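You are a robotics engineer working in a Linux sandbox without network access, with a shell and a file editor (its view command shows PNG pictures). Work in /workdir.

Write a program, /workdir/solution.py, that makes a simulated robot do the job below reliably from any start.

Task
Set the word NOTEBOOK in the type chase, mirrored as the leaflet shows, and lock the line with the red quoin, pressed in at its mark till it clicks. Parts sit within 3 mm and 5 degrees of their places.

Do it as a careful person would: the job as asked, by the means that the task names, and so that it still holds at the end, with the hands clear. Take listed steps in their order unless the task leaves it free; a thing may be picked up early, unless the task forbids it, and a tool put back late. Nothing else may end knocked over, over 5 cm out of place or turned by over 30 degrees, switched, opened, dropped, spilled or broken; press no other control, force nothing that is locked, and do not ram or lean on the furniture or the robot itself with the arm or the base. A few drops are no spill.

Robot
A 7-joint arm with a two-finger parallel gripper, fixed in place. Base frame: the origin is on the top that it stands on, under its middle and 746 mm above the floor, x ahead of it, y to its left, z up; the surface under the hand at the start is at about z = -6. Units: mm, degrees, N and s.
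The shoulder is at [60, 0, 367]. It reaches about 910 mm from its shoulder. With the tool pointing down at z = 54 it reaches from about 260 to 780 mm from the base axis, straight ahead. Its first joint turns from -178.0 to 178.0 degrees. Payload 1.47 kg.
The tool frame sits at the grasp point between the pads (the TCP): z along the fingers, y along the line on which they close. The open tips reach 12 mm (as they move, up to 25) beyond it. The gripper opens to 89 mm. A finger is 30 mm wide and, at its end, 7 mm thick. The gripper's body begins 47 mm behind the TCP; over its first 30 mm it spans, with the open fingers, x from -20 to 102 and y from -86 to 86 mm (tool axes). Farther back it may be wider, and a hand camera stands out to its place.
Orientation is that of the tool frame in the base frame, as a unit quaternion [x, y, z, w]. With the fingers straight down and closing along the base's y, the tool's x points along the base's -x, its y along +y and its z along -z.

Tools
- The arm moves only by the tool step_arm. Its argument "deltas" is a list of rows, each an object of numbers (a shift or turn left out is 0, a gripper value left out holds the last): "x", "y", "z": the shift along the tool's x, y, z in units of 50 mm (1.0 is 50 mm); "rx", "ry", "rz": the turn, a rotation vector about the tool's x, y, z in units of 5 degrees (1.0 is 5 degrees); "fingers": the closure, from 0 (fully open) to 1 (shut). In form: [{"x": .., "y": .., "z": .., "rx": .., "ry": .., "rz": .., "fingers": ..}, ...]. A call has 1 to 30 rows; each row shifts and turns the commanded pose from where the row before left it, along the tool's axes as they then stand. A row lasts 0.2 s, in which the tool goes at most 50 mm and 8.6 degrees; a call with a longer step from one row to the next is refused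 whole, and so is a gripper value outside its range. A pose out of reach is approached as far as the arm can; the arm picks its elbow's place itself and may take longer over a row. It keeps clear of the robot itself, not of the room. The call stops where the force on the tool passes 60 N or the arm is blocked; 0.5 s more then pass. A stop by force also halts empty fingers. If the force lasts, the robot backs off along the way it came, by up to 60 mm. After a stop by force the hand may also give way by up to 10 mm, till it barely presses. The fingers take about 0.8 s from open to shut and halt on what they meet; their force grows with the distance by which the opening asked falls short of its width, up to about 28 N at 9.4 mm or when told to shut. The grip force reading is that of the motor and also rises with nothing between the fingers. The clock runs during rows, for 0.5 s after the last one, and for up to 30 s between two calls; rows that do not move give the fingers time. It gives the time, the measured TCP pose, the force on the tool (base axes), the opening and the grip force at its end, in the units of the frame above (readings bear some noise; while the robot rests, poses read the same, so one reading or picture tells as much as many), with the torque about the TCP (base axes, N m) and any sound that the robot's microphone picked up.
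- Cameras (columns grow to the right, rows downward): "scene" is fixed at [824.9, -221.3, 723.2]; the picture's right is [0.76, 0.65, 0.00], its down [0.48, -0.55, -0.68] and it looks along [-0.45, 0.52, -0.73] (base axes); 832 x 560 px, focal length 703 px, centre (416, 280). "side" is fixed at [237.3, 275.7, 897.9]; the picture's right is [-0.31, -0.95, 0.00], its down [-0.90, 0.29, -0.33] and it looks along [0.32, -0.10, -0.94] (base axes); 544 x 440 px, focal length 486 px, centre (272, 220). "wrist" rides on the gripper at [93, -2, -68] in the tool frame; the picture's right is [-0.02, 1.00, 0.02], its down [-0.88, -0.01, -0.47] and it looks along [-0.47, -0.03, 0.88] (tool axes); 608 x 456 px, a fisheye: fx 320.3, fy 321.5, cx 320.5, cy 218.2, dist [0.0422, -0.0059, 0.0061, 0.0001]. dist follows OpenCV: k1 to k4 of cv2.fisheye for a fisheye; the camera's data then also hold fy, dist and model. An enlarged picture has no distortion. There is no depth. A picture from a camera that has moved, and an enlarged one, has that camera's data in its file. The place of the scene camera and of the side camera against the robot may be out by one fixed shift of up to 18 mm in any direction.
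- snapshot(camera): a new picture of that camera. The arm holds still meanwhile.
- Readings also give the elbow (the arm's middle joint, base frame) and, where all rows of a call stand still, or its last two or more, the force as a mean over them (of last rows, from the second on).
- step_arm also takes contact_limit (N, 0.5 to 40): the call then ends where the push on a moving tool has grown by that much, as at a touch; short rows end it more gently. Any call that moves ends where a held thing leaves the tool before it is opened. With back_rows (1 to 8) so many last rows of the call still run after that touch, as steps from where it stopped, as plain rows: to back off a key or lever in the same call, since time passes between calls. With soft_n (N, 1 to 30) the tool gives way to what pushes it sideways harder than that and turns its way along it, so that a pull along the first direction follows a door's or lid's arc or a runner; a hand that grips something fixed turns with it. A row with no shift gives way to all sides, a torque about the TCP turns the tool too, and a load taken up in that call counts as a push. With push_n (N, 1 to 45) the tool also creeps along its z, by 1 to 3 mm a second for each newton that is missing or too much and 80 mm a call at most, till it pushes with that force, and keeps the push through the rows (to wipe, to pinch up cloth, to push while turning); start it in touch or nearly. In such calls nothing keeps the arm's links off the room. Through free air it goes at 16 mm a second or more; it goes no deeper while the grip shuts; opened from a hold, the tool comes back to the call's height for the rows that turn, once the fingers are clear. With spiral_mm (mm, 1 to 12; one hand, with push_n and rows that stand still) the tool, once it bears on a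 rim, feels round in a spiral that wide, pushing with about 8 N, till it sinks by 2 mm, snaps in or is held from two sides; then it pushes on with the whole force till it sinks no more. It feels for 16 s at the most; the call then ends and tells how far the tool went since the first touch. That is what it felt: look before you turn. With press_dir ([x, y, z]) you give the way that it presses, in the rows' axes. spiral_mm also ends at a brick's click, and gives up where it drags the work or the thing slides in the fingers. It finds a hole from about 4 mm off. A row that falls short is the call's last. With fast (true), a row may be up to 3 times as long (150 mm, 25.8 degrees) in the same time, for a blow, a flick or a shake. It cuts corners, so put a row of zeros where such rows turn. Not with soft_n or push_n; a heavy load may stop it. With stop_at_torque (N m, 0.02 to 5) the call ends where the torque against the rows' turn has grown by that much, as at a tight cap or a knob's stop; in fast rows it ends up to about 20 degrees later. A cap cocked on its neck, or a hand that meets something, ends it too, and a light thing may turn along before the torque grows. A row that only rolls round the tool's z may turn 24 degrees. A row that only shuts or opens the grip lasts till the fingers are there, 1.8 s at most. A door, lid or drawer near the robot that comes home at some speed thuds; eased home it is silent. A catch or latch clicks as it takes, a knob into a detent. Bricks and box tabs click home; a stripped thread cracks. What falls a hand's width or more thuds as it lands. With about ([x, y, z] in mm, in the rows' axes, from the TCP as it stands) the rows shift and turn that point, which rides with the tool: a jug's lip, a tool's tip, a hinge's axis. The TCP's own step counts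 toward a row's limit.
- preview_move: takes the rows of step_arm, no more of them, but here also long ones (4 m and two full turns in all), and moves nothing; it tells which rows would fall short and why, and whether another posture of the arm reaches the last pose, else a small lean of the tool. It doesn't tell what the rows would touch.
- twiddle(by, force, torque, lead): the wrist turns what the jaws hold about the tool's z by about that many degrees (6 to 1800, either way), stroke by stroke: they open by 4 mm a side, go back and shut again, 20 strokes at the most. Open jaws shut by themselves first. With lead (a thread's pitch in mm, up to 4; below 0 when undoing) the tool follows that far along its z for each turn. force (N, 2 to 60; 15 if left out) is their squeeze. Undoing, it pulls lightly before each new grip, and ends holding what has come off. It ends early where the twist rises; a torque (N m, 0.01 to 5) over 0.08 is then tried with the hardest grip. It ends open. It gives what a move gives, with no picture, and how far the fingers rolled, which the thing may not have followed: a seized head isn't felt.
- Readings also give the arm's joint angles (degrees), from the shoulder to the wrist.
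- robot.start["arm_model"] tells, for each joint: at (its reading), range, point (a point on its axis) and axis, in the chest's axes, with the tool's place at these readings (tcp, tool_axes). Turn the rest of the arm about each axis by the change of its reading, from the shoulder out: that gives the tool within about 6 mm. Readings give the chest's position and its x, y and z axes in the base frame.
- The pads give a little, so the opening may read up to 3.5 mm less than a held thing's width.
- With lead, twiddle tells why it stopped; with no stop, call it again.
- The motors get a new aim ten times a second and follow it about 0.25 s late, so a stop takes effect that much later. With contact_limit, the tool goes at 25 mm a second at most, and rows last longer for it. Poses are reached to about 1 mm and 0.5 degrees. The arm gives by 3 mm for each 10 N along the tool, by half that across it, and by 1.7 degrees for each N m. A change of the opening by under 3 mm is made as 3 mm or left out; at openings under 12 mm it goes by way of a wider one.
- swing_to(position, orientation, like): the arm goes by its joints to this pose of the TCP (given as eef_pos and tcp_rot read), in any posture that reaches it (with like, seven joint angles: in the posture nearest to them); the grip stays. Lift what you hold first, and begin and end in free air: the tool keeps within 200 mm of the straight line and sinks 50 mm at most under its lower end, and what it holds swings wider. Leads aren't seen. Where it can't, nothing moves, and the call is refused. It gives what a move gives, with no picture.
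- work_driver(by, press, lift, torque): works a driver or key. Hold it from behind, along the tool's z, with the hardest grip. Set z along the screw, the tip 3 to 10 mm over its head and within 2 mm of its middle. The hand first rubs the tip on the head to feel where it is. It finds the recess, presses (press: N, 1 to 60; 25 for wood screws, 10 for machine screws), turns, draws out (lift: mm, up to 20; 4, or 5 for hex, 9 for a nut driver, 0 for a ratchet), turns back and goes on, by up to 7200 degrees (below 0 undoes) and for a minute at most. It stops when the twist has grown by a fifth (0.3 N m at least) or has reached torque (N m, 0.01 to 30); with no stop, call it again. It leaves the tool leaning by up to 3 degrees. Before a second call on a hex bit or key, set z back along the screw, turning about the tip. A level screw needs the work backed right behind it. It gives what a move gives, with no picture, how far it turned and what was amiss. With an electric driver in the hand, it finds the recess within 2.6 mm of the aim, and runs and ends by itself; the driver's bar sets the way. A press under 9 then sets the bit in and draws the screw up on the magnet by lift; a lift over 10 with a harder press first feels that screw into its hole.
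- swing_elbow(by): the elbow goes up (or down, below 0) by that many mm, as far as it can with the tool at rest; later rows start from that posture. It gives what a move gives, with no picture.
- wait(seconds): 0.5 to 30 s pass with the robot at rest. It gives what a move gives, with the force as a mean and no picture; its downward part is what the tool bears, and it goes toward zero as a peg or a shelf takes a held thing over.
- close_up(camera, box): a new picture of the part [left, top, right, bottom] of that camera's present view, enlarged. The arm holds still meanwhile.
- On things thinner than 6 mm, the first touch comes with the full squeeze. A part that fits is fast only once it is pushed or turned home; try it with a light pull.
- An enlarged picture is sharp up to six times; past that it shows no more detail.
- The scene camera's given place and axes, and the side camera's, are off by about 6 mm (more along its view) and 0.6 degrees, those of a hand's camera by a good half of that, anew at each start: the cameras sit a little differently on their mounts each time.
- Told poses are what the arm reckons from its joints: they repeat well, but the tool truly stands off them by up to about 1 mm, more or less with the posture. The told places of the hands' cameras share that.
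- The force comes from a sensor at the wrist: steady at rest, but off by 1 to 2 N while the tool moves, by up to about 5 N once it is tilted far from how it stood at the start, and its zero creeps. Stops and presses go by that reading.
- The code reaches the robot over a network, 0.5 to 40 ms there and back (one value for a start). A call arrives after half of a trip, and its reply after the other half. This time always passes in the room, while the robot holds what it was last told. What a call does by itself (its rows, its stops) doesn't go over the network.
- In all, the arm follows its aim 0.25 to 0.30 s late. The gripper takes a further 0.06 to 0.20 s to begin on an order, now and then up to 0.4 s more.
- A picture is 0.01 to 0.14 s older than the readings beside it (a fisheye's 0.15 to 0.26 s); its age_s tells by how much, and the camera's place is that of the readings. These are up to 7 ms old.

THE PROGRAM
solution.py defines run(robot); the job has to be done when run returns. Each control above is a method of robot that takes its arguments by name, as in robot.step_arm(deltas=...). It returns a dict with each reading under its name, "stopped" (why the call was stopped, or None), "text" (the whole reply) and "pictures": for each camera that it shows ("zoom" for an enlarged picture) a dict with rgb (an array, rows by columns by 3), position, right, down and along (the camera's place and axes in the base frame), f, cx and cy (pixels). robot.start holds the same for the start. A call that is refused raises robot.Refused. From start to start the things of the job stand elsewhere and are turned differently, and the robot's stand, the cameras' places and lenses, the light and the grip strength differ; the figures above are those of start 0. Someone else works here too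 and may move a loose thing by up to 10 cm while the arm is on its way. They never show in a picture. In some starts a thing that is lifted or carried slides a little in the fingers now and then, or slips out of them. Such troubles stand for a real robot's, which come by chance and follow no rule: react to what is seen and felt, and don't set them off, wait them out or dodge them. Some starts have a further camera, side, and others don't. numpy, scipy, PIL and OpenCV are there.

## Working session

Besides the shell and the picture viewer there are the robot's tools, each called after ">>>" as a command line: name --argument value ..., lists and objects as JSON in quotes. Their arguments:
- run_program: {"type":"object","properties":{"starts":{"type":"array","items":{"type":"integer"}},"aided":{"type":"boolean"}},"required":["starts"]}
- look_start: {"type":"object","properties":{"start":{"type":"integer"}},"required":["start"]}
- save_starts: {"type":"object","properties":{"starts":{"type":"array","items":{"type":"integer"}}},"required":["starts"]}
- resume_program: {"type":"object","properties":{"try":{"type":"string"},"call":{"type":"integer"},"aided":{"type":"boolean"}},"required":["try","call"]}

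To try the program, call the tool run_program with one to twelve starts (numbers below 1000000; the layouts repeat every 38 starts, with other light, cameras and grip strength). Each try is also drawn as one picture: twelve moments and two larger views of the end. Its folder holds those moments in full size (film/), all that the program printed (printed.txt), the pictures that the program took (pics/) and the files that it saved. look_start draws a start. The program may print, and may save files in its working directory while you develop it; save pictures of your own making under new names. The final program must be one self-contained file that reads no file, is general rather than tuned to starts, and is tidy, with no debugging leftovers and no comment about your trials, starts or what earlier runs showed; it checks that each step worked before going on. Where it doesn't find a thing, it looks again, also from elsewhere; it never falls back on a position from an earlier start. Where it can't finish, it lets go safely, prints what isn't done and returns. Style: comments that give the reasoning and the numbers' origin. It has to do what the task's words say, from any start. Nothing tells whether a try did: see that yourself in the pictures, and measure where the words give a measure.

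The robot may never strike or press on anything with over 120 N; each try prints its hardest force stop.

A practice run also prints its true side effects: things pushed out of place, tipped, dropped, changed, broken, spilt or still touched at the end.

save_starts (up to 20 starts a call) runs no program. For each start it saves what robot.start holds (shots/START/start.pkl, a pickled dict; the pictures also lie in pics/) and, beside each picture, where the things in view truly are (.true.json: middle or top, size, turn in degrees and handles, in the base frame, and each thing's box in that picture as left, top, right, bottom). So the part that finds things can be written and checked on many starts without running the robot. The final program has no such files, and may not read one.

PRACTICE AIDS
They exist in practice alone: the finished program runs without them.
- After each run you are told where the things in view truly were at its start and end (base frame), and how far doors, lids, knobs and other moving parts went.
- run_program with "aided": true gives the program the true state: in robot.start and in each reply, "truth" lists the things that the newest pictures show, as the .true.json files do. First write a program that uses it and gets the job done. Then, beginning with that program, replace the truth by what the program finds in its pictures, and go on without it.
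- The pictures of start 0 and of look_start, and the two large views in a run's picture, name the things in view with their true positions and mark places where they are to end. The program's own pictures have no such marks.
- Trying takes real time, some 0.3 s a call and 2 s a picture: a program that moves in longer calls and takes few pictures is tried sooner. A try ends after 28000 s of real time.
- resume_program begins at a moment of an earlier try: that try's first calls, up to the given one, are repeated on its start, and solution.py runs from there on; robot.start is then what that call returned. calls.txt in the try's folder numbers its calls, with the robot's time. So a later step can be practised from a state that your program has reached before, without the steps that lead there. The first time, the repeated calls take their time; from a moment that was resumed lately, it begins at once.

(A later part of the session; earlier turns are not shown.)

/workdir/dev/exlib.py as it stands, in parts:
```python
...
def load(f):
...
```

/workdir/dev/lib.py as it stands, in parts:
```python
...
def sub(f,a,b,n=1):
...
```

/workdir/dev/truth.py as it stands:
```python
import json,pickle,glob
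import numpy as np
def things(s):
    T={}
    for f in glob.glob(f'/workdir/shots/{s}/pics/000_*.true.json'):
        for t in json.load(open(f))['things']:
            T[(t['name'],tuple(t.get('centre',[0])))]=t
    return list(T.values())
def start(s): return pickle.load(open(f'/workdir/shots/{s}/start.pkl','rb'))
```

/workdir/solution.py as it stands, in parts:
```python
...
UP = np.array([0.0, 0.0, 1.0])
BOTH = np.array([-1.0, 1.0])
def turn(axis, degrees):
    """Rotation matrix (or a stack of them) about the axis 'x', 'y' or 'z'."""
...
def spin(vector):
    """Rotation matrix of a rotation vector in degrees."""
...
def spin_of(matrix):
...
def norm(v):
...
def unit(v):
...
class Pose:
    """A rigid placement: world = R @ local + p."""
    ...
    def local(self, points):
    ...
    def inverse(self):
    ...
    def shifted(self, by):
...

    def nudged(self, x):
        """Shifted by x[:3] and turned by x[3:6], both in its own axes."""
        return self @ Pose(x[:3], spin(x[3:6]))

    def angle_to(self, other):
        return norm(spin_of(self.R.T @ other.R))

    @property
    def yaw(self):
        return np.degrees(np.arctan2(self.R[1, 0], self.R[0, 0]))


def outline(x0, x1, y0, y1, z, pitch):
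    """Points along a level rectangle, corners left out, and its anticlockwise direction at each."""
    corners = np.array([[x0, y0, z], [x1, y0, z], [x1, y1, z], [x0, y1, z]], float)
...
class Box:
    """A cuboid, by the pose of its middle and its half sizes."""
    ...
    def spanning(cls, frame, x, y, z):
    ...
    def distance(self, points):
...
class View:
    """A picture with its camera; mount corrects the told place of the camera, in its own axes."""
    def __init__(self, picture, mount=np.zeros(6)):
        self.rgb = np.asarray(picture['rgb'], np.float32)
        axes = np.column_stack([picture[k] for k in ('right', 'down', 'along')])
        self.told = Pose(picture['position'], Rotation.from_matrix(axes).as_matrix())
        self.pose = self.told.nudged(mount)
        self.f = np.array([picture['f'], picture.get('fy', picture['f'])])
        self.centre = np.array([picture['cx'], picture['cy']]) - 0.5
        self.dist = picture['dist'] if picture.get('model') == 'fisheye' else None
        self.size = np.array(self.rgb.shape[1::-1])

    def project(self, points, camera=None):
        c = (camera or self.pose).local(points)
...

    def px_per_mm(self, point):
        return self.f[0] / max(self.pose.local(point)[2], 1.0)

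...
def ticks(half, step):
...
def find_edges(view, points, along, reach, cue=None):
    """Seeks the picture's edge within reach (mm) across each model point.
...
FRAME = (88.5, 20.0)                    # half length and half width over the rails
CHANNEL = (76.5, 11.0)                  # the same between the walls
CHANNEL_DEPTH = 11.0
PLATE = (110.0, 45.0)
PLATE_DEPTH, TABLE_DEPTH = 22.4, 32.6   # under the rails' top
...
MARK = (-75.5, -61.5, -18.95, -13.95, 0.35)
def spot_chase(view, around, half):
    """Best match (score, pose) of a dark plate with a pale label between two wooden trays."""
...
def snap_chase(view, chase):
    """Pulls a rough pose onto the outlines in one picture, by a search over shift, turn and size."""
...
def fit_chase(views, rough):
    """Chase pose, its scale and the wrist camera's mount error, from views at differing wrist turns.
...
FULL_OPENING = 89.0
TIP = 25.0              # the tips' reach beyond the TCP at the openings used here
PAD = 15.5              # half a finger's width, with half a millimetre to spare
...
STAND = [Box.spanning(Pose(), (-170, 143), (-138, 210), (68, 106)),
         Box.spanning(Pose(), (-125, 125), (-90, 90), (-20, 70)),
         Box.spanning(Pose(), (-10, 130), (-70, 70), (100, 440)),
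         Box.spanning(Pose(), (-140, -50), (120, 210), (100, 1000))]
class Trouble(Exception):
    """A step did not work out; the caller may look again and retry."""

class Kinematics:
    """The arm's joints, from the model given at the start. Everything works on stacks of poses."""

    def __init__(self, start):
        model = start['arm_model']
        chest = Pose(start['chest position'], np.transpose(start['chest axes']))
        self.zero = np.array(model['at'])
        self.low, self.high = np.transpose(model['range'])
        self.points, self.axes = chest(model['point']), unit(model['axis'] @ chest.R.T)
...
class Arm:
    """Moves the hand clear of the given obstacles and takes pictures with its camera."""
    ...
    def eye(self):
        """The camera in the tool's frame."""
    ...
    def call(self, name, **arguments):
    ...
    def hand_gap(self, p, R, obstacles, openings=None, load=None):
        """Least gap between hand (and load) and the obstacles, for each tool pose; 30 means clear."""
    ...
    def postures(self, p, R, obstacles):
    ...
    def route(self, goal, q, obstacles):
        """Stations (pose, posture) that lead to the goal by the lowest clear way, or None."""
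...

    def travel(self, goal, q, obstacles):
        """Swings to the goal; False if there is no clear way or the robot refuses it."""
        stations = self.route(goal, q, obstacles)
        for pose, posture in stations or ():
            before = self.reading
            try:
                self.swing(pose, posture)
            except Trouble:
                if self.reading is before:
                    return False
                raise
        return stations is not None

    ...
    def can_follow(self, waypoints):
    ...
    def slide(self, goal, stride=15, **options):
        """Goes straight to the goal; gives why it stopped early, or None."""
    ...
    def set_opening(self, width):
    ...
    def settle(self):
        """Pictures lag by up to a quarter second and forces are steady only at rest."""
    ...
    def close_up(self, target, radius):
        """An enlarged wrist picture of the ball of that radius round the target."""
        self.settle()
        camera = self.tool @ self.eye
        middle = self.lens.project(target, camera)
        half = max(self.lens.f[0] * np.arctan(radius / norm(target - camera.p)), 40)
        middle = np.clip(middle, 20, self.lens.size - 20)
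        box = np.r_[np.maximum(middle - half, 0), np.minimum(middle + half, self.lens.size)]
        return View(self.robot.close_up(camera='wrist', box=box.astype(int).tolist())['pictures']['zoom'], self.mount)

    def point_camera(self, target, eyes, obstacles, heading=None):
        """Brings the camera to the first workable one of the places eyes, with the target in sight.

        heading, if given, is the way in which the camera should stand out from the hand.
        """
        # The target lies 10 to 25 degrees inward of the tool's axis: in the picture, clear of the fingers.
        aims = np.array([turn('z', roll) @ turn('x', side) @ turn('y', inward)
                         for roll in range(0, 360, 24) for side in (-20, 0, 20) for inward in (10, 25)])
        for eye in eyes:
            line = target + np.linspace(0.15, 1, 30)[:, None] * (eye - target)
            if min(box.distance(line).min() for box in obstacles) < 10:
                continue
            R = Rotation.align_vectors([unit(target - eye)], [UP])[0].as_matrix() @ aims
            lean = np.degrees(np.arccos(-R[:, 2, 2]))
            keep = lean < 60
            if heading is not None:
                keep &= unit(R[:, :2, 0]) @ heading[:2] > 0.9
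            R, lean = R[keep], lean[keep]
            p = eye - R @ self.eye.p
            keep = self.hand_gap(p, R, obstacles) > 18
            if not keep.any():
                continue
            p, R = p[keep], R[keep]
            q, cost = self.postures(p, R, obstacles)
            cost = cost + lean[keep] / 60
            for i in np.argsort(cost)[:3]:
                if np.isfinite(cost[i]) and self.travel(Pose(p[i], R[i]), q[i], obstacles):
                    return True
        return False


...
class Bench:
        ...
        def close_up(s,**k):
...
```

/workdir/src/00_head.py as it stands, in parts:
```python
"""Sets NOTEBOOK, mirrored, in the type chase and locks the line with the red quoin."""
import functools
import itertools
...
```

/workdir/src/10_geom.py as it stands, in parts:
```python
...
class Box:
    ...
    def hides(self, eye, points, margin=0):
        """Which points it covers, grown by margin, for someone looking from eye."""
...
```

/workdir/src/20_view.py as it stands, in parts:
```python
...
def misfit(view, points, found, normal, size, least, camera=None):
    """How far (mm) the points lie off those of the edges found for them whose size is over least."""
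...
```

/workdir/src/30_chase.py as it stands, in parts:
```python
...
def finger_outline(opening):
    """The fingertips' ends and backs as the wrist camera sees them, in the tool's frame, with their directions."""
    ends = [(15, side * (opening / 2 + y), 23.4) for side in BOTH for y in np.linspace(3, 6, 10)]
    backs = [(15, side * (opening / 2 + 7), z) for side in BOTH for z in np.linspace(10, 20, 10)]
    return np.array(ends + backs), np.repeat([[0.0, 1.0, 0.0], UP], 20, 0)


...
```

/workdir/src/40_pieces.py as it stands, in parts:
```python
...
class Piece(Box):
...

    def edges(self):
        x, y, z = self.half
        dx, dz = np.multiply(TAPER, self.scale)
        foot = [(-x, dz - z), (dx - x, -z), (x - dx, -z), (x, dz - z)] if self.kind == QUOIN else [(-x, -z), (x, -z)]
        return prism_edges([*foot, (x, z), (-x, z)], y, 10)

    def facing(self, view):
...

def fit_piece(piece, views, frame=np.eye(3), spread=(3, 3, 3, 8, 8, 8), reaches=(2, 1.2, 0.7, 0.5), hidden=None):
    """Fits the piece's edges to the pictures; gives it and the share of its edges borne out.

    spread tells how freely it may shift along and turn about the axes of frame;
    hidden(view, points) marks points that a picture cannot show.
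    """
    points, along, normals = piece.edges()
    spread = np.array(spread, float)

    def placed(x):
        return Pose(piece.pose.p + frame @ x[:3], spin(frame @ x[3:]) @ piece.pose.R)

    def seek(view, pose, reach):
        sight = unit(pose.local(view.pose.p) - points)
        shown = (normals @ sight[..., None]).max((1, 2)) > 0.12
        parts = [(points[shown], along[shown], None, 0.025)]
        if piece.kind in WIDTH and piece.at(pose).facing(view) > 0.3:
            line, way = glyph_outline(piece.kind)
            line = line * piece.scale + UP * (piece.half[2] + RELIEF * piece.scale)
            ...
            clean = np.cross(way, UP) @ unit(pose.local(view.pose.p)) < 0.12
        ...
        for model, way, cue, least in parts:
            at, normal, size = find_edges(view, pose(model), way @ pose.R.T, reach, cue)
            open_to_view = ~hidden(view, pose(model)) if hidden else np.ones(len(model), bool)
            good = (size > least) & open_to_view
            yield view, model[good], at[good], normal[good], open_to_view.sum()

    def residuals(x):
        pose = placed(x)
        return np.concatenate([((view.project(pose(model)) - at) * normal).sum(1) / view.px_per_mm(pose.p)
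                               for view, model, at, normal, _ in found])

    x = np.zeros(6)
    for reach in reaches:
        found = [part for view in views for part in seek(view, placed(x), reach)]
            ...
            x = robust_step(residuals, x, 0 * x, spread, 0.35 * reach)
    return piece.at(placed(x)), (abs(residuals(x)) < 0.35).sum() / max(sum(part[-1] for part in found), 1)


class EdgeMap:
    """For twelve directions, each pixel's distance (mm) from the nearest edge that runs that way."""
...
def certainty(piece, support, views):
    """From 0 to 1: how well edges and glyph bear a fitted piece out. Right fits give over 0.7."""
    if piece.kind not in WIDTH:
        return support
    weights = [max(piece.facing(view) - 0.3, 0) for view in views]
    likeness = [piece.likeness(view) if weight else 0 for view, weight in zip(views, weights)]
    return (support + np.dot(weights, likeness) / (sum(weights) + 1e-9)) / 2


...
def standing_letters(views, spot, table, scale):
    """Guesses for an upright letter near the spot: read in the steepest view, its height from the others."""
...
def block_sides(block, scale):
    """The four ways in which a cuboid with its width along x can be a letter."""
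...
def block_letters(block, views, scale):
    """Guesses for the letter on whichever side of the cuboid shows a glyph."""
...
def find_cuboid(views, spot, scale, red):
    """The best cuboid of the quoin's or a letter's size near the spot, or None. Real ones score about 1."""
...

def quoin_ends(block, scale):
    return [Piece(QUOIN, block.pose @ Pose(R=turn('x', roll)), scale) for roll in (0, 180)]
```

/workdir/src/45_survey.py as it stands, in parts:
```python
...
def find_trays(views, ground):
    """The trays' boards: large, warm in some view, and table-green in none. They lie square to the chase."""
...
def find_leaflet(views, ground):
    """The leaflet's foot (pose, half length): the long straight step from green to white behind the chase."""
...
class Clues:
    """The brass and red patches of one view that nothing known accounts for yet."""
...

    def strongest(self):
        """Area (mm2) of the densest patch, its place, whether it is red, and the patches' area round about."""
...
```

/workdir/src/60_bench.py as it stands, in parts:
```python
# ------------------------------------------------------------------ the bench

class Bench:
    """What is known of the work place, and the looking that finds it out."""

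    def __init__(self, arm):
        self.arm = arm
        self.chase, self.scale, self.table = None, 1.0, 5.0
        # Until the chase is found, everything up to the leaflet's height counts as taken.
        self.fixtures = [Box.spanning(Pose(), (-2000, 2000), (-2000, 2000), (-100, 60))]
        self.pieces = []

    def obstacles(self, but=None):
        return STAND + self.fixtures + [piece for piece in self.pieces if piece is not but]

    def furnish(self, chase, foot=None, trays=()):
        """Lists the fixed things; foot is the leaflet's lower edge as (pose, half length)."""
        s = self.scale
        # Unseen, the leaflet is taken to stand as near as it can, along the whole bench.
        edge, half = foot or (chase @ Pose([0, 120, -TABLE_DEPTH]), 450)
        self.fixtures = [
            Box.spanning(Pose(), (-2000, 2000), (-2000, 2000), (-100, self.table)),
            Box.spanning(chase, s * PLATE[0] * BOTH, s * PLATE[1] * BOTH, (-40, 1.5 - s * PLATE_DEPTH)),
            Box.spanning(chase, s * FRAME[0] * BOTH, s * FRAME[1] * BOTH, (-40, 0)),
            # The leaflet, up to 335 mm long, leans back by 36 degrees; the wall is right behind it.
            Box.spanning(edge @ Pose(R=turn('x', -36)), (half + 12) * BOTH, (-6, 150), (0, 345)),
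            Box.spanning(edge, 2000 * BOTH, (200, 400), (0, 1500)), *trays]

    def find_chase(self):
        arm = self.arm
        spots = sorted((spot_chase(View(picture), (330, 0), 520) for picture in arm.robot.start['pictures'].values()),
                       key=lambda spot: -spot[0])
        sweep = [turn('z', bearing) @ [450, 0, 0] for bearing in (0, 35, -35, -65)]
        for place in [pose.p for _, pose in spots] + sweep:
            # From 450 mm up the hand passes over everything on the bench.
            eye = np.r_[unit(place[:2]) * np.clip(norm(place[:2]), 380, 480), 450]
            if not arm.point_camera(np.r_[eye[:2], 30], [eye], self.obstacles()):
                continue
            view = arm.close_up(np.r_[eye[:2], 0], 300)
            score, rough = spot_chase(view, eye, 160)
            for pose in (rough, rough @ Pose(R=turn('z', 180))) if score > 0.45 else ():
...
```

```bash
cd /workdir/dev && python - <<'E'
from lib import *
sub('30','23.4) for side','23.6) for side'); sub('30','opening / 2 + 7), z','opening / 2 + 6.8), z')
sub('20',"""        self.size = np.array(self.rgb.shape[1::-1])
""","""        self.size = np.array(self.rgb.shape[1::-1])
        self.screens = []       # Boxes known to be in the picture, which hide what is behind them
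""")
sub('20',"""    def px_per_mm(""","""    def hidden(self, points):
        return np.any([~self.holds(self.project(points))] + [box.hides(self.pose.p, points, 0.3) for box in self.screens], 0)

    def px_per_mm(""")
sub('40',", reaches=(2, 1.2, 0.7, 0.5), hidden=None):","):")
sub('40',"""axes of frame;
    hidden(view, points) marks points that a picture cannot show.""","axes of frame.")
sub('40',"""            at, normal, size = find_edges(view, pose(model), way @ pose.R.T, reach, cue)
            open_to_view = ~hidden(view, pose(model)) if hidden else np.ones(len(model), bool)
            good = (size > least) & open_to_view
            yield view, model[good], at[good], normal[good], open_to_view.sum()
""","""            free = ~view.hidden(pose(model))
            if free.any():
                yield view, model[free], (*find_edges(view, pose(model[free]), way[free] @ pose.R.T, reach, cue), least)
""")
sub('40',"""        return np.concatenate([((view.project(pose(model)) - at) * normal).sum(1) / view.px_per_mm(pose.p)
                               for view, model, at, normal, _ in found])""","""        return np.concatenate([[], *(misfit(view, pose(model), *edges) for view, model, edges in found)])""")
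sub('40',"for reach in reaches:","for reach in (2.2, 1.2, 0.7, 0.5):")
sub('40',"max(sum(part[-1] for part in found), 1)","max(sum(len(model) for _, model, _ in found), 15)")
sub('40',"""    if piece.kind not in WIDTH:
        return support
    weights = [max(piece.facing(view) - 0.3, 0) for view in views]
    likeness = [piece.likeness(view) if weight else 0 for view, weight in zip(views, weights)]
    return (support + np.dot(weights, likeness) / (sum(weights) + 1e-9)) / 2""","""    views = [view for view in views if piece.kind in WIDTH and piece.facing(view) > 0.35]
    if not views:
        return support
    weights = [piece.facing(view) - 0.3 for view in views]
    return (support + np.average([piece.likeness(view) for view in views], weights=weights)) / 2""")
sub('40',"""    def edges(self):""","""    @property
    def bulk(self):
        \"\"\"The room it takes, with the glyph's relief.\"\"\"
        extra = UP * (0 if self.kind == QUOIN else RELIEF * self.scale / 2)
        return Box(self.pose @ Pose(extra), self.half + extra)

    def edges(self):""")
sub('40',"def quoin_ends","""def find_again(piece, view, frame, shift, twist):
    \"\"\"The piece's certainty and pose, after it may have slid and turned that much in the xy plane of frame.\"\"\"
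    spread = (3, 3, 0.2, 0.3, 0.3, 8)
    found = best_fit([piece], [view], frame=frame, spread=spread)
    if found[0] > 0.8:
        return found
    x, y, angle = (grid.ravel() for grid in np.meshgrid(ticks(shift, 1), ticks(shift, 1), ticks(twist, 3)))
    p, R = piece.pose.p + np.column_stack([x, y, 0 * x]) @ frame.T, spin(np.outer(angle, frame[:, 2])) @ piece.pose.R
    score = EdgeMap(view, piece.pose.p).score(p, R, np.tile(piece.half, (len(p), 1)), 0.8, reddish if piece.kind == QUOIN else brassy)
    guesses = []
    for _ in range(6):
        i = score.argmax()
        guesses.append(piece.at(Pose(p[i], R[i])))
        score[(norm(p - p[i]) < 3) & (abs(angle - angle[i]) < 10)] = 0
    return max(found, best_fit(guesses, [view], frame=frame, spread=spread), key=lambda fit: fit[0])


def quoin_ends""")
sub('50',"""        return View(self.robot.close_up(camera='wrist', box=box.astype(int).tolist())['pictures']['zoom'], self.mount)
""","""        view = View(self.robot.close_up(camera='wrist', box=box.astype(int).tolist())['pictures']['zoom'], self.mount)
        view.screens = [Box.spanning(self.tool, 14.5 * BOTH, sorted(side * (self.opening / 2 + np.array([0, 7]))), (-45, TIP - 1))
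                        for side in BOTH]
        return view
""")
sub('50',"""            line = target + np.linspace(0.15, 1, 30)[:, None] * (eye - target)
            if min(box.distance(line).min() for box in obstacles) < 10:
                continue
""","")
sub('50',"TIP = 25.0 ","TIP = 25.4 ")
sub('50',"""    def travel(self, goal, q, obstacles):
        \"\"\"Swings to the goal; False if there is no clear way or the robot refuses it.\"\"\"
        stations = self.route(goal, q, obstacles)
""","""    def travel(self, goal, obstacles):
        \"\"\"Swings to the goal; False if there is no clear way or the robot refuses it.\"\"\"
        q, cost = self.postures(goal.p[None], goal.R[None], obstacles)
        stations = self.route(goal, q[0], obstacles) if np.isfinite(cost[0]) else None
""")
sub('50',"""            q, cost = self.postures(p, R, obstacles)
            cost = cost + lean[keep] / 60
""","""            cost = self.postures(p, R, obstacles)[1] + lean[keep] / 60
""")
sub('50',"self.travel(Pose(p[i], R[i]), q[i], obstacles)","self.travel(Pose(p[i], R[i]), obstacles)")
open('../src/60_bench.py','w').write('''# ------------------------------------------------------------------ the bench

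SURE = 0.68             # right fits reach 0.75 to 0.95, wrong ones stay under 0.6


class Bench:
    """What is known of the work place, and the looking that finds it out."""

    def __init__(self, arm):
        self.arm = arm
        self.chase, self.scale, self.foot = None, 1.0, None
        self.trays, self.pieces, self.strangers = [], [], []

    @property
    def ground(self):
        """The chase's frame, lowered onto the table."""
        return self.chase.shifted(-self.scale * TABLE_DEPTH * UP)

    @property
    def rails(self):
        return Box.spanning(self.chase, self.scale * FRAME[0] * BOTH, self.scale * FRAME[1] * BOTH, (-40, 0))

    def layer(self, height):
        return Box.spanning(self.ground if self.chase else Pose(), 2000 * BOTH, 2000 * BOTH, (-100, height))

    def leaflet(self, thickness):
        """The leaflet, up to 345 mm long, leans back by 36 degrees. Unseen, it counts as near and bench-wide."""
        edge, half = self.foot or (self.ground @ Pose([0, 120, 0]), 450)
        return Box.spanning(edge @ Pose(R=turn('x', -36)), (half + 10) * BOTH, (-8, thickness), (0, 350))

    def obstacles(self, but=None):
        s = self.scale
        plate = Box.spanning(self.chase, s * PLATE[0] * BOTH, s * PLATE[1] * BOTH, (-40, 1 - s * PLATE_DEPTH))
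        wall = Box.spanning(self.ground, 2000 * BOTH, (370, 600), (0, 1500))
        # The pockets keep 12 mm from the edges of their tray.
        rims = [Box(tray.pose, tray.half + [-12, -12, RIM_HEIGHT]) for tray in self.trays]
        return [*STAND, self.layer(0), plate, self.rails, self.leaflet(200), wall, *self.trays, *rims,
                *self.strangers, *(piece.bulk for piece in self.pieces if piece is not but)]

    def airspace(self):
        """Obstacles for swings, which stay above any piece, wherever someone may have put it."""
        return self.obstacles() + [self.layer(35)] if self.chase else STAND + [self.layer(60)]

    def look(self, target, radius, eyes, heading=None):
        """A picture of the target from the first of the places eyes that is in reach and has it in sight."""
        tall = STAND + [self.leaflet(200)] if self.foot else STAND
        eyes = [eye for eye in eyes if not any(box.hides(eye, target[None], 8)[0] for box in tall)]
        if self.arm.point_camera(target, eyes, self.airspace(), heading):
            return self.arm.close_up(target, radius)
        return None

    def screened(self, view, place):
        """The view, knowing what may hide a piece at that place."""
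        view = copy.copy(view)
        view.screens = view.screens + [self.rails, *self.trays] + [p for p in self.pieces if 12 < norm(p.pose.p - place) < 70]
        return view

    # -------------------------------------------------------------- the chase

    def find_chase(self):
        spots = sorted((spot_chase(View(picture), (330, 0), 520) for picture in self.arm.robot.start['pictures'].values()),
                       key=lambda spot: -spot[0])
        sweep = [turn('z', bearing) @ [450, 0, 0] for bearing in (0, 35, -35, -65)]
        for place in [pose.p for _, pose in spots] + sweep:
            # From 450 mm up the hand passes over everything on the bench.
            under = unit(place * [1, 1, 0]) * np.clip(norm(place[:2]), 380, 480)
            view = self.look(under, 300, [under + 450 * UP])
            score, rough = spot_chase(view, under, 160) if view else (0, None)
            for pose in (rough, rough @ Pose(R=turn('z', 180))) if score > 0.45 else ():
                if fit_chase([view], pose)[3] > 0.62:
                    self.chase = snap_chase(view, pose)[0]
                    if self.measure_chase([view]):
                        return
                    self.chase = None
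        raise Trouble('the chase was not found')

    def measure_chase(self, views):
        """Views with the hand turned every way, the fingertips and a touch tell the camera's error from the chase's pose."""
        arm, rough = self.arm, self.chase
        outward = unit(rough.p * [1, 1, 0])
        arm.set_opening(20)         # at this opening a fingertip lands on each rail
        for place, heading in (((-110, 0, 200), 0), ((120, 0, 180), 0), ((0, -130, 170), -100), ((0, 30, 220), 80)):
            eyes = [rough(np.multiply(place, share) + rise * UP) for share, rise in ((1, 0), (1, 50), (0.5, 140))]
            views.append(self.look(rough.p, 108, eyes, turn('z', heading) @ outward))
        views = [view for view in views if view]
        self.chase, self.scale, arm.mount, support = fit_chase(views, rough)
        if len(views) < 4 or support < 0.6:
            return False
        self.hover_upright(self.chase([0, -110, 70]))       # the bare table sets the dark fingers off
        fingers = (arm.close_up(arm.tool(15 * UP), 35), arm.tool, arm.opening)
        rails = self.hover_upright(self.chase((TIP + 40) * UP)).shifted(-40 * UP)
        early = arm.slide(rails.shifted(7 * UP), 5, contact_limit=6)
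        touched = not early and arm.slide(rails.shifted(-8 * UP), 1, contact_limit=4)
        arm.settle()
        felt = self.chase.shifted((arm.tool.p - rails.p) * UP)
        arm.slide(rails.shifted(40 * UP))
        if touched:
            self.chase, self.scale, arm.mount, _ = fit_chase(views, felt, fingers)
        return bool(touched)

    def hover_upright(self, place):
        """Brings the TCP there, with the fingers down and closing across the chase."""
        R = self.chase.R @ turn('z', [0, 180]) @ turn('x', 180)
        for i in np.argsort(self.arm.postures(np.tile(place, (2, 1)), R, self.airspace())[1]):
            if self.arm.travel(Pose(place, R[i]), self.airspace()):
                return Pose(place, R[i])
        raise Trouble('the hand cannot get over the chase')

    # -------------------------------------------------------------- the pieces

    def survey(self, attempt=0):
        """Looks over the bench and inspects whatever is new. Each attempt looks from other places."""
        ground, views = self.ground, []
        aside = turn('z', 110 * attempt) @ [min(45 * attempt, 110), 0, 0]
        for x, y in ((260, 90), (260, -110), (30, -110), (-190, -90), (-190, 110), (30, 90)):
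            target = np.array([x, y, 10]) + aside
            eyes = [ground(target * share + height * UP) for share in (1, 0.75, 0.5, 0.2) for height in (400, 470)]
            if self.arm.point_camera(ground(target), eyes, self.airspace()):
                views.append(self.arm.close_up(ground(target), 300))
        # The stand's deck overhangs the table: what lies near it shows only from aside.
        for bearing in (-25, 35):
            target = turn('z', bearing) @ [210, 0, 0]
            views.append(self.look(target, 200, [target * reach + 330 * UP for reach in (1.8, 1.5)]))
        views = [view for view in views if view]
        if not views:
            raise Trouble('the bench cannot be seen')
        if not self.trays or not self.foot:
            self.trays, self.foot = find_trays(views, ground), find_leaflet(views, ground)
        self.account_for([Clues(view, ground, self.trays) for view in views])

    def account_for(self, clues):
        """Forgets the pieces that have gone, and inspects one patch after another till all are explained."""
        def explain(box, margin):
            for each in clues:
                each.explain(box, margin)

        self.pieces = [piece for piece in self.pieces if max(each.area_of(piece) for each in clues) > 70]
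        self.strangers = []
        explain(Box.spanning(self.chase, *np.reshape(MARK[:4], (2, 2)) * self.scale, (0, 1)), 4)
        if self.foot:
            explain(self.leaflet(6), 0)
        for piece in self.pieces:
            explain(piece.bulk, 4)
        for _ in range(40):
            area, spot, red, round_about = max((each.strongest() for each in clues), key=lambda patch: patch[0])
            if area < 45:       # a piece's smallest patch has over 100 mm2
                break
            large = round_about > 3300      # more than four pieces would cover: a foil roll, say
            piece = None if large or norm(spot[:2]) > 950 else self.inspect(spot, red)
            if piece:
                self.note(piece)
                explain(piece.bulk, 4)
                explain(Box(Pose(spot), [5, 5, 5]), 0)
            else:
                self.strangers.append(Box(Pose(spot), [50, 50, 130] if large else [16, 16, 13]))
                explain(self.strangers[-1], 0)
        self.strangers = [box for box in self.strangers if all(box.distance(p.pose.p) > 8 for p in self.pieces)]

    def note(self, piece):
        """Enters a piece, in place of any older entry for it."""
        only_one = piece.kind is not None and WORD.count(piece.kind) < 2
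        self.pieces = [other for other in self.pieces if norm(other.pose.p - piece.pose.p) > 11
                       and not (only_one and other.kind == piece.kind)] + [piece]

    def forget(self, piece):
        self.pieces = [other for other in self.pieces if other is not piece]

    def look_from(self, spot, bearing, slopes=(38, 25, 12)):
        eyes = [spot + turn('z', bearing + aside) @ turn('y', slope) @ UP * (250 - 1.2 * slope)
                for slope in slopes for aside in (0, 25, -25)]
        view = self.look(spot, 45, eyes)
        return [self.screened(view, spot)] if view else []

    def inspect(self, spot, red):
        """Looks at a spot from more and more sides, till the piece there is known; None if there is none."""
        views, block = [], None
        outward = np.degrees(np.arctan2(spot[1], spot[0]))
        for bearing in (-70, 70, 180, 0, 120, -120):
            new = self.look_from(spot, outward + bearing)
            views += new
            if not new or len(views) < 2:
                continue
            if not red:
                sure, piece = best_fit(standing_letters(views, spot, self.ground.p[2], self.scale), views)
                if sure > SURE and norm(piece.pose.p - spot) < 21:
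                    return self.settled(piece, views)
            block = find_cuboid(views, spot, self.scale, red)
            if block and red:
                sure, piece = best_fit(quoin_ends(block, self.scale), views)
                if sure > SURE:
                    return self.settled(piece, views)
            elif block and len(views) > 2:
                return self.read(block, views)
            if len(views) > 3:
                break
        return self.read(block, views) if block and not red else None

    def read(self, block, views):
        """Seeks the glyph on a block's sides. Unread, it is taken to be on the side that could not be seen."""
        def shown(side):
            return max(map(side.facing, views))

        sides = sorted(block_sides(block, self.scale), key=lambda side: -side.pose.R[2, 2])
        for side in (None, *sides[:3]):
            if side and shown(side) < 0.6:
                normal = side.pose.R[:, 2]
                views = views + self.look_from(block.pose.p, np.degrees(np.arctan2(normal[1], normal[0])), (48, 38, 30))
            elif side:
                continue
            sure, piece = best_fit(block_letters(block, views, self.scale), views)
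            if sure > SURE:
                return self.settled(piece, views)
        sure, piece = best_fit([next((side for side in sides if shown(side) < 0.45), sides[3])], views)
        return self.settled(piece, views) if sure > SURE else None

    @staticmethod
    def settled(piece, views):
        """A piece that nearly rests on a face does so exactly."""
        axis = abs(piece.pose.R[2]).argmax()
        top = piece.pose.R[:, axis] * np.sign(piece.pose.R[2, axis])
        if top[2] < np.cos(np.radians(4)):
            return piece
        level = Pose(piece.pose.p, spin(np.degrees(np.cross(top, UP))) @ piece.pose.R)
        return fit_piece(piece.at(level), views, spread=(3, 3, 3, 0.01, 0.01, 8))[0]

    def recheck(self, piece, view):
        """Measures a known piece anew; if it is no longer there, forgets it and gives None."""
        sure, seen = find_again(piece, self.screened(view, piece.pose.p), np.eye(3), 8, 21)
        self.forget(piece)
        if sure < SURE:
            return None
        self.note(seen)
        return seen


''')
sub('00','import functools','import copy\nimport functools')
sub('45','''    def strongest(self):''','''    def area_of(self, box):
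        return box.hides(self.eye, self.points[self.open], 1).sum() * MAP_STEP ** 2

    def strongest(self):''')
open('../src/70_grasp.py','w').write('''# ------------------------------------------------------------------ grasps

HOVER = 50.0            # from this far above a piece the camera sees it, and swings clear all pieces
RELEASE = 5.0           # the least change of the opening that surely frees a piece
# The six ways to rest on the table, and how many quarter turns each is from upright.
RESTS = [(np.eye(3), 0), *((turn(axis, angle), 1) for axis in 'xy' for angle in (90, -90)), (turn('x', 180), 2)]


def risk(gap):
    """Cost of passing something at that gap; the hand arrives within about 0.6 mm of its aim."""
    return np.where(gap > 0.6, 1.5 * np.exp(-np.maximum(gap, 0) / 0.8), np.inf)


class Holds:
    """A stack of ways to hold a piece: tool poses in its frame, the width gripped and the area under a pad."""

    def __init__(self, piece, p, R):
        self.piece, self.p, self.R = piece, p, R
        across = abs(R[:, :, 1]).argmax(1)
        self.width = 2 * piece.half[across]
        self.area = np.zeros(len(p))
        grid = np.array(list(itertools.product(np.linspace(-1, 1, 41)[1::2], repeat=2)), np.float32)
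        for axis in set(across):
            face = np.insert(grid, axis, 0, axis=1) * piece.half.astype(np.float32)
            these = across == axis
            x, z = (R[these, :, k].astype(np.float32) @ face.T - (p * R[:, :, k]).sum(1)[these, None] for k in (0, 2))
            # The rubber ends a millimetre or two short of the finger's outline.
            cover = np.clip(np.minimum(14 - abs(x), TIP - 1.5 - z) + 0.5, 0, 1)
            self.area[these] = cover.mean(1) * 4 * piece.half.prod() / piece.half[axis]

    @classmethod
    def all_for(cls, piece):
        """Across its width or depth, at any lean that keeps the hand above it, deep or shallow, centred or not."""
        R = np.concatenate([turn('z', yaw) @ turn('y', np.arange(0, 360, 5)) for yaw in range(0, 360, 90)])
        R = R[(piece.pose.R @ R)[:, 2, 2] < -0.25]
        depths = np.arange(-9, piece.half[2] - 4, 0.75)
        places = np.array([(x, 0, TIP + z) for x in ticks(13, 1) for z in depths])
        holds = cls(piece, -(places @ R.transpose(0, 2, 1)).reshape(-1, 3), np.repeat(R, len(places), 0))
        return holds[holds.area > 50]

    def __getitem__(self, which):
        part = copy.copy(self)
        part.p, part.R, part.width, part.area = self.p[which], self.R[which], self.width[which], self.area[which]
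        return part

    def tools(self, pose):
        return pose(self.p), pose.R @ self.R

    def gaps(self, arm, pose, obstacles, spare):
        """The hand's gap to the obstacles with the piece at pose, while the fingers open by spare."""
        p, R = self.tools(pose)
        obstacles = [box for box in obstacles if box.distance(pose.p) < 260]
        gap = np.zeros(len(p))
        for width in set(self.width):
            these = self.width == width
            gap[these] = arm.hand_gap(p[these], R[these], obstacles, (width - 2, width + spare))
        return gap


@dataclasses.dataclass
class Grasp:
    piece: Piece            # as it will lie once the fingers have shut on it
    hold: Pose              # the tool in the piece's frame
    opening: float
    goal: Pose              # its place in the chase, or None if it has to be put down on the way
    cost: float


def onward_costs(bench, holds, goals, obstacles):
    """For each hold, the cost of bringing the piece to each of the goals, and (last row) by way of the table."""
    arm, weak = bench.arm, 60 / np.minimum(holds.area, 220)
    costs = []
    for goal in goals:
        # In the channel the fingers have room only over the rails.
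        able = (abs(holds.R[:, 1, 1]) > 0.9) & (holds.R[:, 2, 2] < -0.5)
        costs.append(np.full(len(weak), np.inf))
        costs[-1][able] = (weak + 1 + holds.R[:, 2, 2])[able] + risk(holds[able].gaps(arm, goal, obstacles, RELEASE) + 0.3)
    by_table = np.full(len(weak), np.inf)
    for R, turns in RESTS:
        pose = bench.ground @ Pose(abs(R[2]) @ holds.piece.half * UP, R)
        able = (R @ holds.R)[:, 2, 2] < -0.4
        cost = weak[able] + risk(holds[able].gaps(arm, pose, [bench.layer(0)], RELEASE) - 1) + 1.2 * turns
        by_table[able] = np.minimum(by_table[able], cost)
    # Putting it down adds a move, and the last move still has to follow.
    return np.array(costs + [by_table + 1.6])


def plan_grasps(bench, piece, goals):
    """Workable grasps, best first. If none is square to the piece, the shutting fingers may turn it."""
    arm, obstacles, grasps = bench.arm, bench.obstacles(but=piece), []
    for skew in (0, 12, -12, 24, -24, 35, -35):
        if grasps and skew > 0:
            break
        turned = piece.at(Pose(piece.pose.p, turn('z', skew) @ piece.pose.R))
        holds = Holds.all_for(turned)
        diagonal = 2 * piece.half.max() * np.sin(np.radians(abs(skew)))
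        tight = risk(holds.gaps(arm, turned.pose, obstacles, diagonal + RELEASE) - 0.3) + 0.2
        holds, tight = holds[np.isfinite(tight)], tight[np.isfinite(tight)]
        if not len(tight):
            continue
        roomy = risk(holds.gaps(arm, turned.pose, obstacles, diagonal + 11) - 0.3)
        off_centre = abs((holds.p * holds.R[:, :, 0]).sum(1)) / 300
        costs = onward_costs(bench, holds, [] if skew else goals, obstacles) + np.minimum(tight, roomy) + off_centre
        lean = np.unique(holds.R.round(3).reshape(-1, 9), axis=0, return_inverse=True)[1].ravel()
        for goal, cost in zip([None, *goals[::-1]], costs[::-1]):
            order = np.argsort(cost)[:np.isfinite(cost).sum()]
            best = order[np.unique(lean[order], return_index=True)[1]]      # the best hold at each lean
            if not len(best):
                continue
            total = cost[best] + 0.1 * arm.postures(*holds[best].tools(turned.pose), obstacles)[1]
            total += 0.1 * arm.postures(*holds[best].tools(goal), obstacles)[1] if goal else 0.1
            grasps += [Grasp(turned, Pose(holds.p[i], holds.R[i]), holds.width[i] + diagonal + (11 if roomy[i] < tight[i] else RELEASE),
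                             goal, each) for i, each in zip(best, total) if np.isfinite(each)]
    return sorted(grasps, key=lambda grasp: grasp.cost)


def plan_rests(bench, held):
    """Poses on the free table in front of the chase for a piece held so (in the tool's frame), best first."""
    arm, ground, obstacles = bench.arm, bench.ground, bench.obstacles()
    others = STAND + bench.trays + bench.strangers + bench.pieces
    spots = ground(np.array([(x, y, 0) for x in range(-200, 241, 20) for y in (-110, -135, -160)]))
    room = np.min([box.distance(spots + 15 * UP) for box in others], 0)
    # Some 470 mm from its base the arm can lean the hand every way.
    spots = spots[np.argsort(abs(norm(spots[:, :2]) - 470) / 4 + norm(spots - ground.p) / 10 - np.minimum(room, 85))[[0, 4, 10]]]
    poses, costs = [], []
    for (R, turns), yaw, (rank, spot) in itertools.product(RESTS, range(-180, 180, 30), enumerate(spots)):
        pose = Pose(spot + abs(R[2]) @ held.half * UP, ground.R @ turn('z', yaw) @ R)
        # Upright, it is best turned as in the chase; lying, with its top toward the robot.
        poses.append(pose)
        costs.append(8 * turns + 0.2 * rank + (1 + pose.R[:, 2] @ unit(spot) if turns == 1 else abs(yaw) / 120))
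    tools = [pose @ held.pose.inverse() for pose in poses]
    p, R = np.array([tool.p for tool in tools]), np.array([tool.R for tool in tools])
    costs = costs + risk(arm.hand_gap(p, R, obstacles, (arm.opening, arm.opening + 12)))
    able = np.flatnonzero(np.isfinite(costs) & (R[:, 2, 2] < -0.25))
    if len(able):
        costs[able] += arm.postures(p[able], R[able], obstacles)[1]
    return [poses[i] for i in able[np.argsort(costs[able])] if np.isfinite(costs[i])]


''')
sub('00','import functools','import dataclasses\nimport functools')
open('../src/80_job.py','w').write('''# ------------------------------------------------------------------ the job

PARTS = [*WORD, QUOIN]      # in the leaflet's order: from the far end of the chase toward the red mark


class Compositor:
    """Sets one part after another, and looks again whenever a step has not worked out."""

    def __init__(self, robot):
        self.arm = Arm(robot)
        self.bench = Bench(self.arm)
        self.locked = False

    # -------------------------------------------------------------- the line

    def places(self, index):
        """The poses in which that part is rightly set."""
        if PARTS[index] == QUOIN:
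            x, height = -sum(map(WIDTH.get, WORD)) / 2, QUOIN_SIZE[2]       # the middle of the gap that is left
        else:
            x, height = CHANNEL[0] - sum(map(WIDTH.get, WORD[:index])) - WIDTH[WORD[index]] / 2, BODY
        place = self.bench.chase @ Pose(self.bench.scale * np.array([x, 0, height / 2 - CHANNEL_DEPTH]))
        return [place @ Pose(R=turn('z', yaw)) for yaw in ((0, 180) if PARTS[index] in SYMMETRIC else (0,))]

    def sits(self, piece, index):
        """Well within the 3 mm and 5 degrees allowed; the quoin may stand proud till it is pressed."""
        slack = [2.5, 2, 9 if piece.kind == QUOIN else 2]
        return piece.kind == PARTS[index] and any(
            (abs(place.local(piece.pose.p)) < slack).all() and place.angle_to(piece.pose) < 4.5 for place in self.places(index))

    def line(self):
        """The pieces that are set, up to the first that is not."""
        line = []
        for index in range(len(PARTS)):
            line += [piece for piece in self.bench.pieces if self.sits(piece, index)][:1]
            if len(line) == index:
                break
        return line

    def proofread(self):
        """Measures the whole line anew from above."""
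        bench = self.bench
        if self.line():
            view = bench.look(bench.chase.p, 95, [bench.chase([x, y, 215]) for x in (0, -50, 50) for y in (-50, -100)])
            if view is None:
                raise Trouble('the line cannot be seen')
            for piece in self.line():
                bench.recheck(piece, view)

    # -------------------------------------------------------------- picking and placing

    def pick(self, piece, goals):
        """Takes the piece up; gives the place in the chase that this hold can reach, or None."""
        arm, bench = self.arm, self.bench
        for grasp in plan_grasps(bench, piece, goals)[:10]:
            tool = grasp.piece.pose @ grasp.hold
            way = unit(UP - tool.R[:, 1] * tool.R[2, 1])        # up, but along the pads
            if arm.travel(tool.shifted(HOVER * way), bench.airspace()) and arm.can_follow([tool]):
                break
        else:
            raise OutOfReach(f'no way to grip {piece.kind or "a block"}')
        arm.set_opening(grasp.opening)
        seen = bench.recheck(piece, arm.close_up(piece.pose.p, 38))
        if seen is None:
            raise Trouble(f'{piece.kind or "a block"} is not where it was')
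        if norm(seen.pose.p - piece.pose.p) > 2 or seen.pose.angle_to(piece.pose) > 4:
            raise Moved()
        tool = seen.pose @ piece.pose.inverse() @ tool
        bench.forget(seen)
        arm.slide(tool.shifted(38 * way))
        if arm.slide(tool, 5, contact_limit=6) and norm(arm.tool.p - tool.p) > 1.5:
            raise Trouble('the fingers met something on their way down')
        arm.set_opening(0)
        width = 2 * abs(grasp.hold.R[:, 1]) @ piece.half
        if not -4 < arm.opening - width < 1.5:      # the pads give by up to 3.5 mm
            arm.set_opening(grasp.opening)
            raise Trouble('the fingers did not shut squarely on the piece')
        arm.load = piece.at(grasp.hold.inverse())
        self.lift()
        return grasp.goal

    def lift(self):
        """Straight up, till hand and load are clear above the set type."""
        arm = self.arm
        height = min(arm.hand_gap(arm.aim.p[None], arm.aim.R[None], [self.bench.layer(40)], load=arm.load)[0], 22)
        if height < 22 and arm.slide(arm.aim.shifted((22 - height) * UP), 12) and arm.load:
            raise Trouble('the piece left the fingers')

    def measure_load(self):
        """Looks at how the piece sits between the pads, where it may have slid or turned."""
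        arm = self.arm
        view = arm.close_up(arm.tool(arm.load.pose.p), 36)
        if arm.opening < 8:
            raise Trouble('the piece left the fingers')
        sure, seen = find_again(arm.load.at(arm.tool @ arm.load.pose), view, arm.tool.R @ turn('x', 90), 14, 36)
        if sure < SURE - 0.1:
            raise Trouble('the piece in the fingers cannot be made out')
        pose = arm.tool.inverse() @ seen.pose
        # The flat pads allow only a slide along them and a turn about their normal.
        swivel = spin_of(pose.R @ arm.load.pose.R.T)[1]
        arm.load = arm.load.at(Pose(pose.p * [1, 0, 1], turn('y', swivel) @ arm.load.pose.R))

    def carry(self, place, height):
        """Brings the load over the place; gives the tool pose that puts it there, or None if there is none."""
        arm, bench = self.arm, self.bench
        if not arm.travel((place @ arm.load.pose.inverse()).shifted(height * UP), bench.airspace()):
            return None
        self.measure_load()
        tool = place @ arm.load.pose.inverse()
        gap = arm.hand_gap(tool.p[None], tool.R[None], bench.obstacles(), (arm.opening, arm.opening + RELEASE))[0]
        return tool if gap > -0.3 and arm.can_follow([tool.shifted(height * UP), tool]) else None

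    def release(self, place, spare):
        arm = self.arm
        piece = arm.load.at(place)
        arm.set_opening(2 * abs(arm.load.pose.R[1]) @ piece.half + spare)
        arm.load = None
        self.bench.note(piece)
        arm.slide(arm.aim.shifted(HOVER * UP), 12)
        return self.bench.recheck(piece, arm.close_up(place.p, 38))

    def put_down(self):
        """Rests the load on free table, as nearly upright as this hold allows."""
        arm, bench = self.arm, self.bench
        for choice in range(6):
            rests = plan_rests(bench, arm.load)
            tool = self.carry(rests[choice], HOVER + 10) if len(rests) > choice else None
            if tool:
                break
        else:
            raise Trouble('no place to put the piece down')
        place, kind = rests[choice], arm.load.kind
        arm.slide(tool.shifted(40 * UP))
        if arm.slide(tool.shifted(3 * UP), 5, contact_limit=6):
            bench.strangers.append(Box(Pose(place.p), [20, 20, 15]))
            raise Trouble('something is in the way on the table')
        arm.slide(tool.shifted(-3 * UP), 1, contact_limit=3)
        seen = self.release(place, 11)
        if seen is None or kind is None:
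            seen = bench.inspect(place.p, kind == QUOIN)
            if seen is None:
                raise Trouble('the piece is not where it was put down')
            bench.note(seen)

    def insert(self, place, index):
        """Lowers the load into the channel and pushes a letter up to the line; False if the hold won't do."""
        arm, along, across = self.arm, *self.bench.chase.R.T[:2]
        lead = 0 if arm.load.kind == QUOIN else 3       # a letter goes down clear of its neighbour
        tool = self.carry(place, 42)
        if tool is None:
            return False
        entry = tool.shifted(-lead * along)
        arm.slide(entry.shifted(28 * UP))
        for aside in (0, 1, -1):
            entry = tool.shifted(aside * across - lead * along)
            if not arm.slide(entry.shifted((CHANNEL_DEPTH + 4) * UP), 4, contact_limit=8):
                arm.slide(entry.shifted(-2 * UP), 1.3, contact_limit=6)
            arm.settle()
            proud = arm.tool.p[2] - tool.p[2]
            if proud < (1.8 if lead else CHANNEL_DEPTH - 3):
                break
            arm.slide(arm.aim.shifted(5 * UP))
        else:
            raise Trouble(f'{PARTS[index]} does not go down into the channel')
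        if lead:
            arm.slide(tool.shifted(1.5 * along + aside * across + (proud + 0.3) * UP), 0.8, contact_limit=4)
        seen = self.release(place.shifted(proud * UP * (lead == 0)), RELEASE)
        if seen is None or not self.sits(seen, index):
            raise Trouble(f'{PARTS[index]} does not sit in its place')
        return True

    def press_quoin(self, quoin):
        """Presses on the quoin's head with the shut fingertips, harder and harder, till it clicks."""
        arm, bench = self.arm, self.bench
        head = quoin.pose(quoin.half * UP)
        tool = bench.hover_upright(head + (TIP + 25) * UP).shifted(-25 * UP)
        arm.set_opening(0)
        arm.slide(tool.shifted(5 * UP), 5, contact_limit=6)
        arm.slide(tool.shifted(-10 * UP), 1, contact_limit=4)
        for force in (10, 20, 30, 38, 45):
            arm.call('step_arm', deltas=[{}] * 6, push_n=force)
            if 'click' in arm.heard:
                break
        arm.aim = arm.tool
        proud = arm.tool.p[2] - TIP - self.places(len(WORD))[0](quoin.half * UP)[2]
        arm.slide(tool.shifted(30 * UP))
        bench.note(quoin.at(Pose([*quoin.pose.p[:2], self.places(len(WORD))[0].p[2] + max(proud, 0)], quoin.pose.R)))
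        self.locked = 'click' in arm.heard and proud < 2
        if not self.locked:
            raise Trouble('the quoin did not click home')

    # -------------------------------------------------------------- the sequence

    def advance(self):
        """Makes one move toward setting the next part."""
        bench, line = self.bench, self.line()
        index = len(line)
        loose = sorted((piece for piece in bench.pieces if piece not in line), key=lambda piece: norm(piece.pose.p - bench.chase.p))
        on_chase = [piece for piece in loose if bench.rails.distance(piece.pose.p - 20 * UP) < 3]
        wanted = [piece for piece in loose if piece.kind == PARTS[index]]
        choice = on_chase or wanted + [piece for piece in loose if piece.kind is None]
        if not choice:
            raise Trouble(f'{PARTS[index]} was not found')
        # Failing those, another part of the job may be in the hand's way.
        beside = [piece for piece in loose if piece.kind in PARTS and 0 < norm(piece.pose.p - choice[0].pose.p) < 60]
        for piece in choice + beside:
            try:
                place = self.pick(piece, self.places(index) if piece in wanted else [])
            except OutOfReach:
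                continue
            except Moved:
                return
            self.arm.heard = ''
            if place is None or not self.insert(place, index):
                self.put_down()
            return
        bench.forget(choice[0])
        raise Trouble(f'no way to grip {PARTS[index]}')

    def let_go(self):
        """Frees the hand after a trouble: what it still holds goes down on the table."""
        arm = self.arm
        if arm.load:
            arm.set_opening(0)
            if arm.opening < 8:
                arm.load = None
        self.lift()
        if arm.load:
            self.put_down()

    def work(self):
        bench, troubles, unsure = self.bench, 0, True
        bench.find_chase()
        for _ in range(60):     # nine parts of up to three moves each, and as many again for mishaps
            try:
                if unsure:
                    self.let_go()
                    self.proofread()
                    bench.survey(troubles)
                    unsure = False
                if len(self.line()) < len(PARTS):
                    self.advance()
                elif not self.locked:
                    self.press_quoin(self.line()[-1])
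                else:
                    self.proofread()
                    if len(self.line()) == len(PARTS):
                        return
                    raise Trouble('the locked line does not look right')
            except Trouble as trouble:
                troubles, unsure = troubles + 1, True
                if troubles > 12:
                    raise
                print(f'Looking again: {trouble}.')
        raise Trouble('too many moves')


def run(robot):
    compositor = Compositor(robot)
    try:
        compositor.work()
        print('NOTEBOOK is set and the quoin has clicked home.')
    except Trouble as trouble:
        print(f'Not done: {trouble}.')
''')
sub('50','''class Kinematics:''','''class OutOfReach(Trouble):
    """No grasp can be carried out on this piece as it lies."""


class Moved(Trouble):
    """The piece was found a little way off, so the plan has to be made anew."""


class Kinematics:''')
E
cat > debug.py <<'E'

# ---- development wrapper
import pickle,time,traceback,os
_run=run
def run(robot):
    global find_again,best_fit,plan_grasps
    np.set_printoptions(precision=1,suppress=True,linewidth=200)
    log=open('log.txt','w'); N=[0]; PICS={}; EV=[]; t0=time.time(); S={}
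    def L(*a): print(*a,file=log,flush=True)
    def loc(p):
        b=S.get('c') and S['c'].bench
        return b.chase.local(p) if b and b.chase else np.array(p)
    def pcs(p): return p and f"{p.kind} at {loc(p.pose.p)} yaw {(p.pose.yaw-S['c'].bench.chase.yaw+180)%360-180:.1f} tilt {np.degrees(np.arccos(np.clip(p.pose.R[2,2],-1,1))):.0f}"
    def pk(p): return p and (p.kind,p.pose.p,p.pose.R,p.scale,p.half)
    class W:
        def __getattr__(s,n):
            f=getattr(robot,n)
            if n in ('start','Refused'): return f
            def g(**k):
                N[0]+=1
                try: r=f(**k)
                except robot.Refused as e: L(f'  #{N[0]}',n,'REFUSED',e); raise
                if n=='close_up':
                    p=dict(r['pictures']['zoom']); p['rgb']=cv2.imencode('.jpg',p['rgb'],[1,96,cv2.IMWRITE_JPEG_SAMPLING_FACTOR,cv2.IMWRITE_JPEG_SAMPLING_FACTOR_444])[1]; PICS[N[0]]=p; S['pic']=N[0]; L(f'  #{N[0]} pic')
                elif n=='preview_move':
                    if 'fall short' in r['text']: L(f'  #{N[0]}',r['text'][:300])
                else:
                    o={a:b for a,b in k.items() if a not in('deltas','like','orientation','position','seconds')}
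                    snd=[l for l in r['text'].split('\n') if any(w in l.lower() for w in ('sound','click','thud','heard','microph'))]
                    L(f"  #{N[0]} {n[:5]} t{r['time_s']:.0f} {loc(r['eef_pos'])} F{loc(r['wrist_force'])-loc([0,0,0])} o{r['opening']} g{r['grip_force']}",o or '',r['stopped'] or '',snd or '',np.round(r['joint angles']) if n=='swing_to' else '')
                return r
            return g
    def wrap(cls,name,post=None):
        f=getattr(cls,name)
        def g(s,*a,**k):
            L('>',name,*[pcs(x) if isinstance(x,Piece) else loc(x.p) if isinstance(x,Pose) else loc(x) if isinstance(x,np.ndarray) else x for x in a if not isinstance(x,(list,View))])
            try: r=f(s,*a,**k)
            except Trouble as e: L('! TROUBLE in',name,repr(e)); raise
            if post: L('<',name,post(s,r))
            return r
        setattr(cls,name,g)
    i0=Compositor.__init__
    def init(s,r): i0(s,r); S['c']=s
    Compositor.__init__=init
    for n in ('pick','put_down','insert','press_quoin','let_go','proofread'): wrap(Compositor,n)
    m0=Compositor.measure_load
    def ml(s):
        a=s.arm.load.pose; m0(s); b=s.arm.load.pose; L('= load',b.p,'shift',b.p-a.p,'turn',round(a.angle_to(b),1))
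    Compositor.measure_load=ml
    wrap(Bench,'inspect',lambda s,r:pcs(r)); wrap(Bench,'survey',lambda s,r:([p.kind for p in s.pieces],[(loc(b.pose.p),b.half) for b in s.strangers+s.trays],s.foot and (loc(s.foot[0].p),s.foot[1])))
    wrap(Bench,'find_chase',lambda s,r:(s.chase.p,round(s.chase.yaw,2),round(s.scale,4),s.arm.mount))
    fa,bf,pg=find_again,best_fit,plan_grasps
    def best_fit(g,v,**k):
        r=bf(g,v,**k)
        if not k: L('= fit',len(g),len(v),round(r[0],2),pcs(r[1]))
        return r
    def find_again(p,v,fr,a,b):
        r=fa(p,v,fr,a,b); L('= again',S['pic'],round(r[0],2),pcs(r[1]),'d',r[1] and loc(r[1].pose.p)-loc(p.pose.p))
        EV.append((S['pic'],pk(p),pk(r[1]),r[0],fr,a,b,[(x.pose.p,x.pose.R,x.half) for x in v.screens])); return r
    def plan_grasps(b,p,goals):
        t=time.process_time(); r=pg(b,p,goals)
        for g in r[:1]:
            h=g.hold.inverse(); L('= plan',len(r),'cost',round(g.cost,2),'direct' if g.goal else 'table','piece in tool',h.p,'area',Holds(p,g.hold.p[None],g.hold.R[None]).area,'open',round(g.opening,1),'lean',round(np.degrees(np.arccos(min(1,-(g.piece.pose.R@g.hold.R)[2,2])))),'skew',round(g.piece.pose.angle_to(p.pose)),'cpu',round(time.process_time()-t,1))
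        return r
    try: _run(W())
    finally:
        b=S['c'].bench
        if b.chase: pickle.dump(dict(pics=PICS,ev=EV,chase=(b.chase.p,b.chase.R),scale=b.scale,mount=b.arm.mount,pieces=[pk(p) for p in b.pieces],trays=[(x.pose.p,x.pose.R,x.half) for x in b.trays],foot=b.foot and (b.foot[0].p,b.foot[0].R,b.foot[1])),open('data.pkl','wb'))
        L('real',round(time.time()-t0),'cpu',round(time.process_time()))
E
cd .. && cat src/*.py dev/debug.py > solution.py && python -c "import solution"
```

```text
(no output)
```

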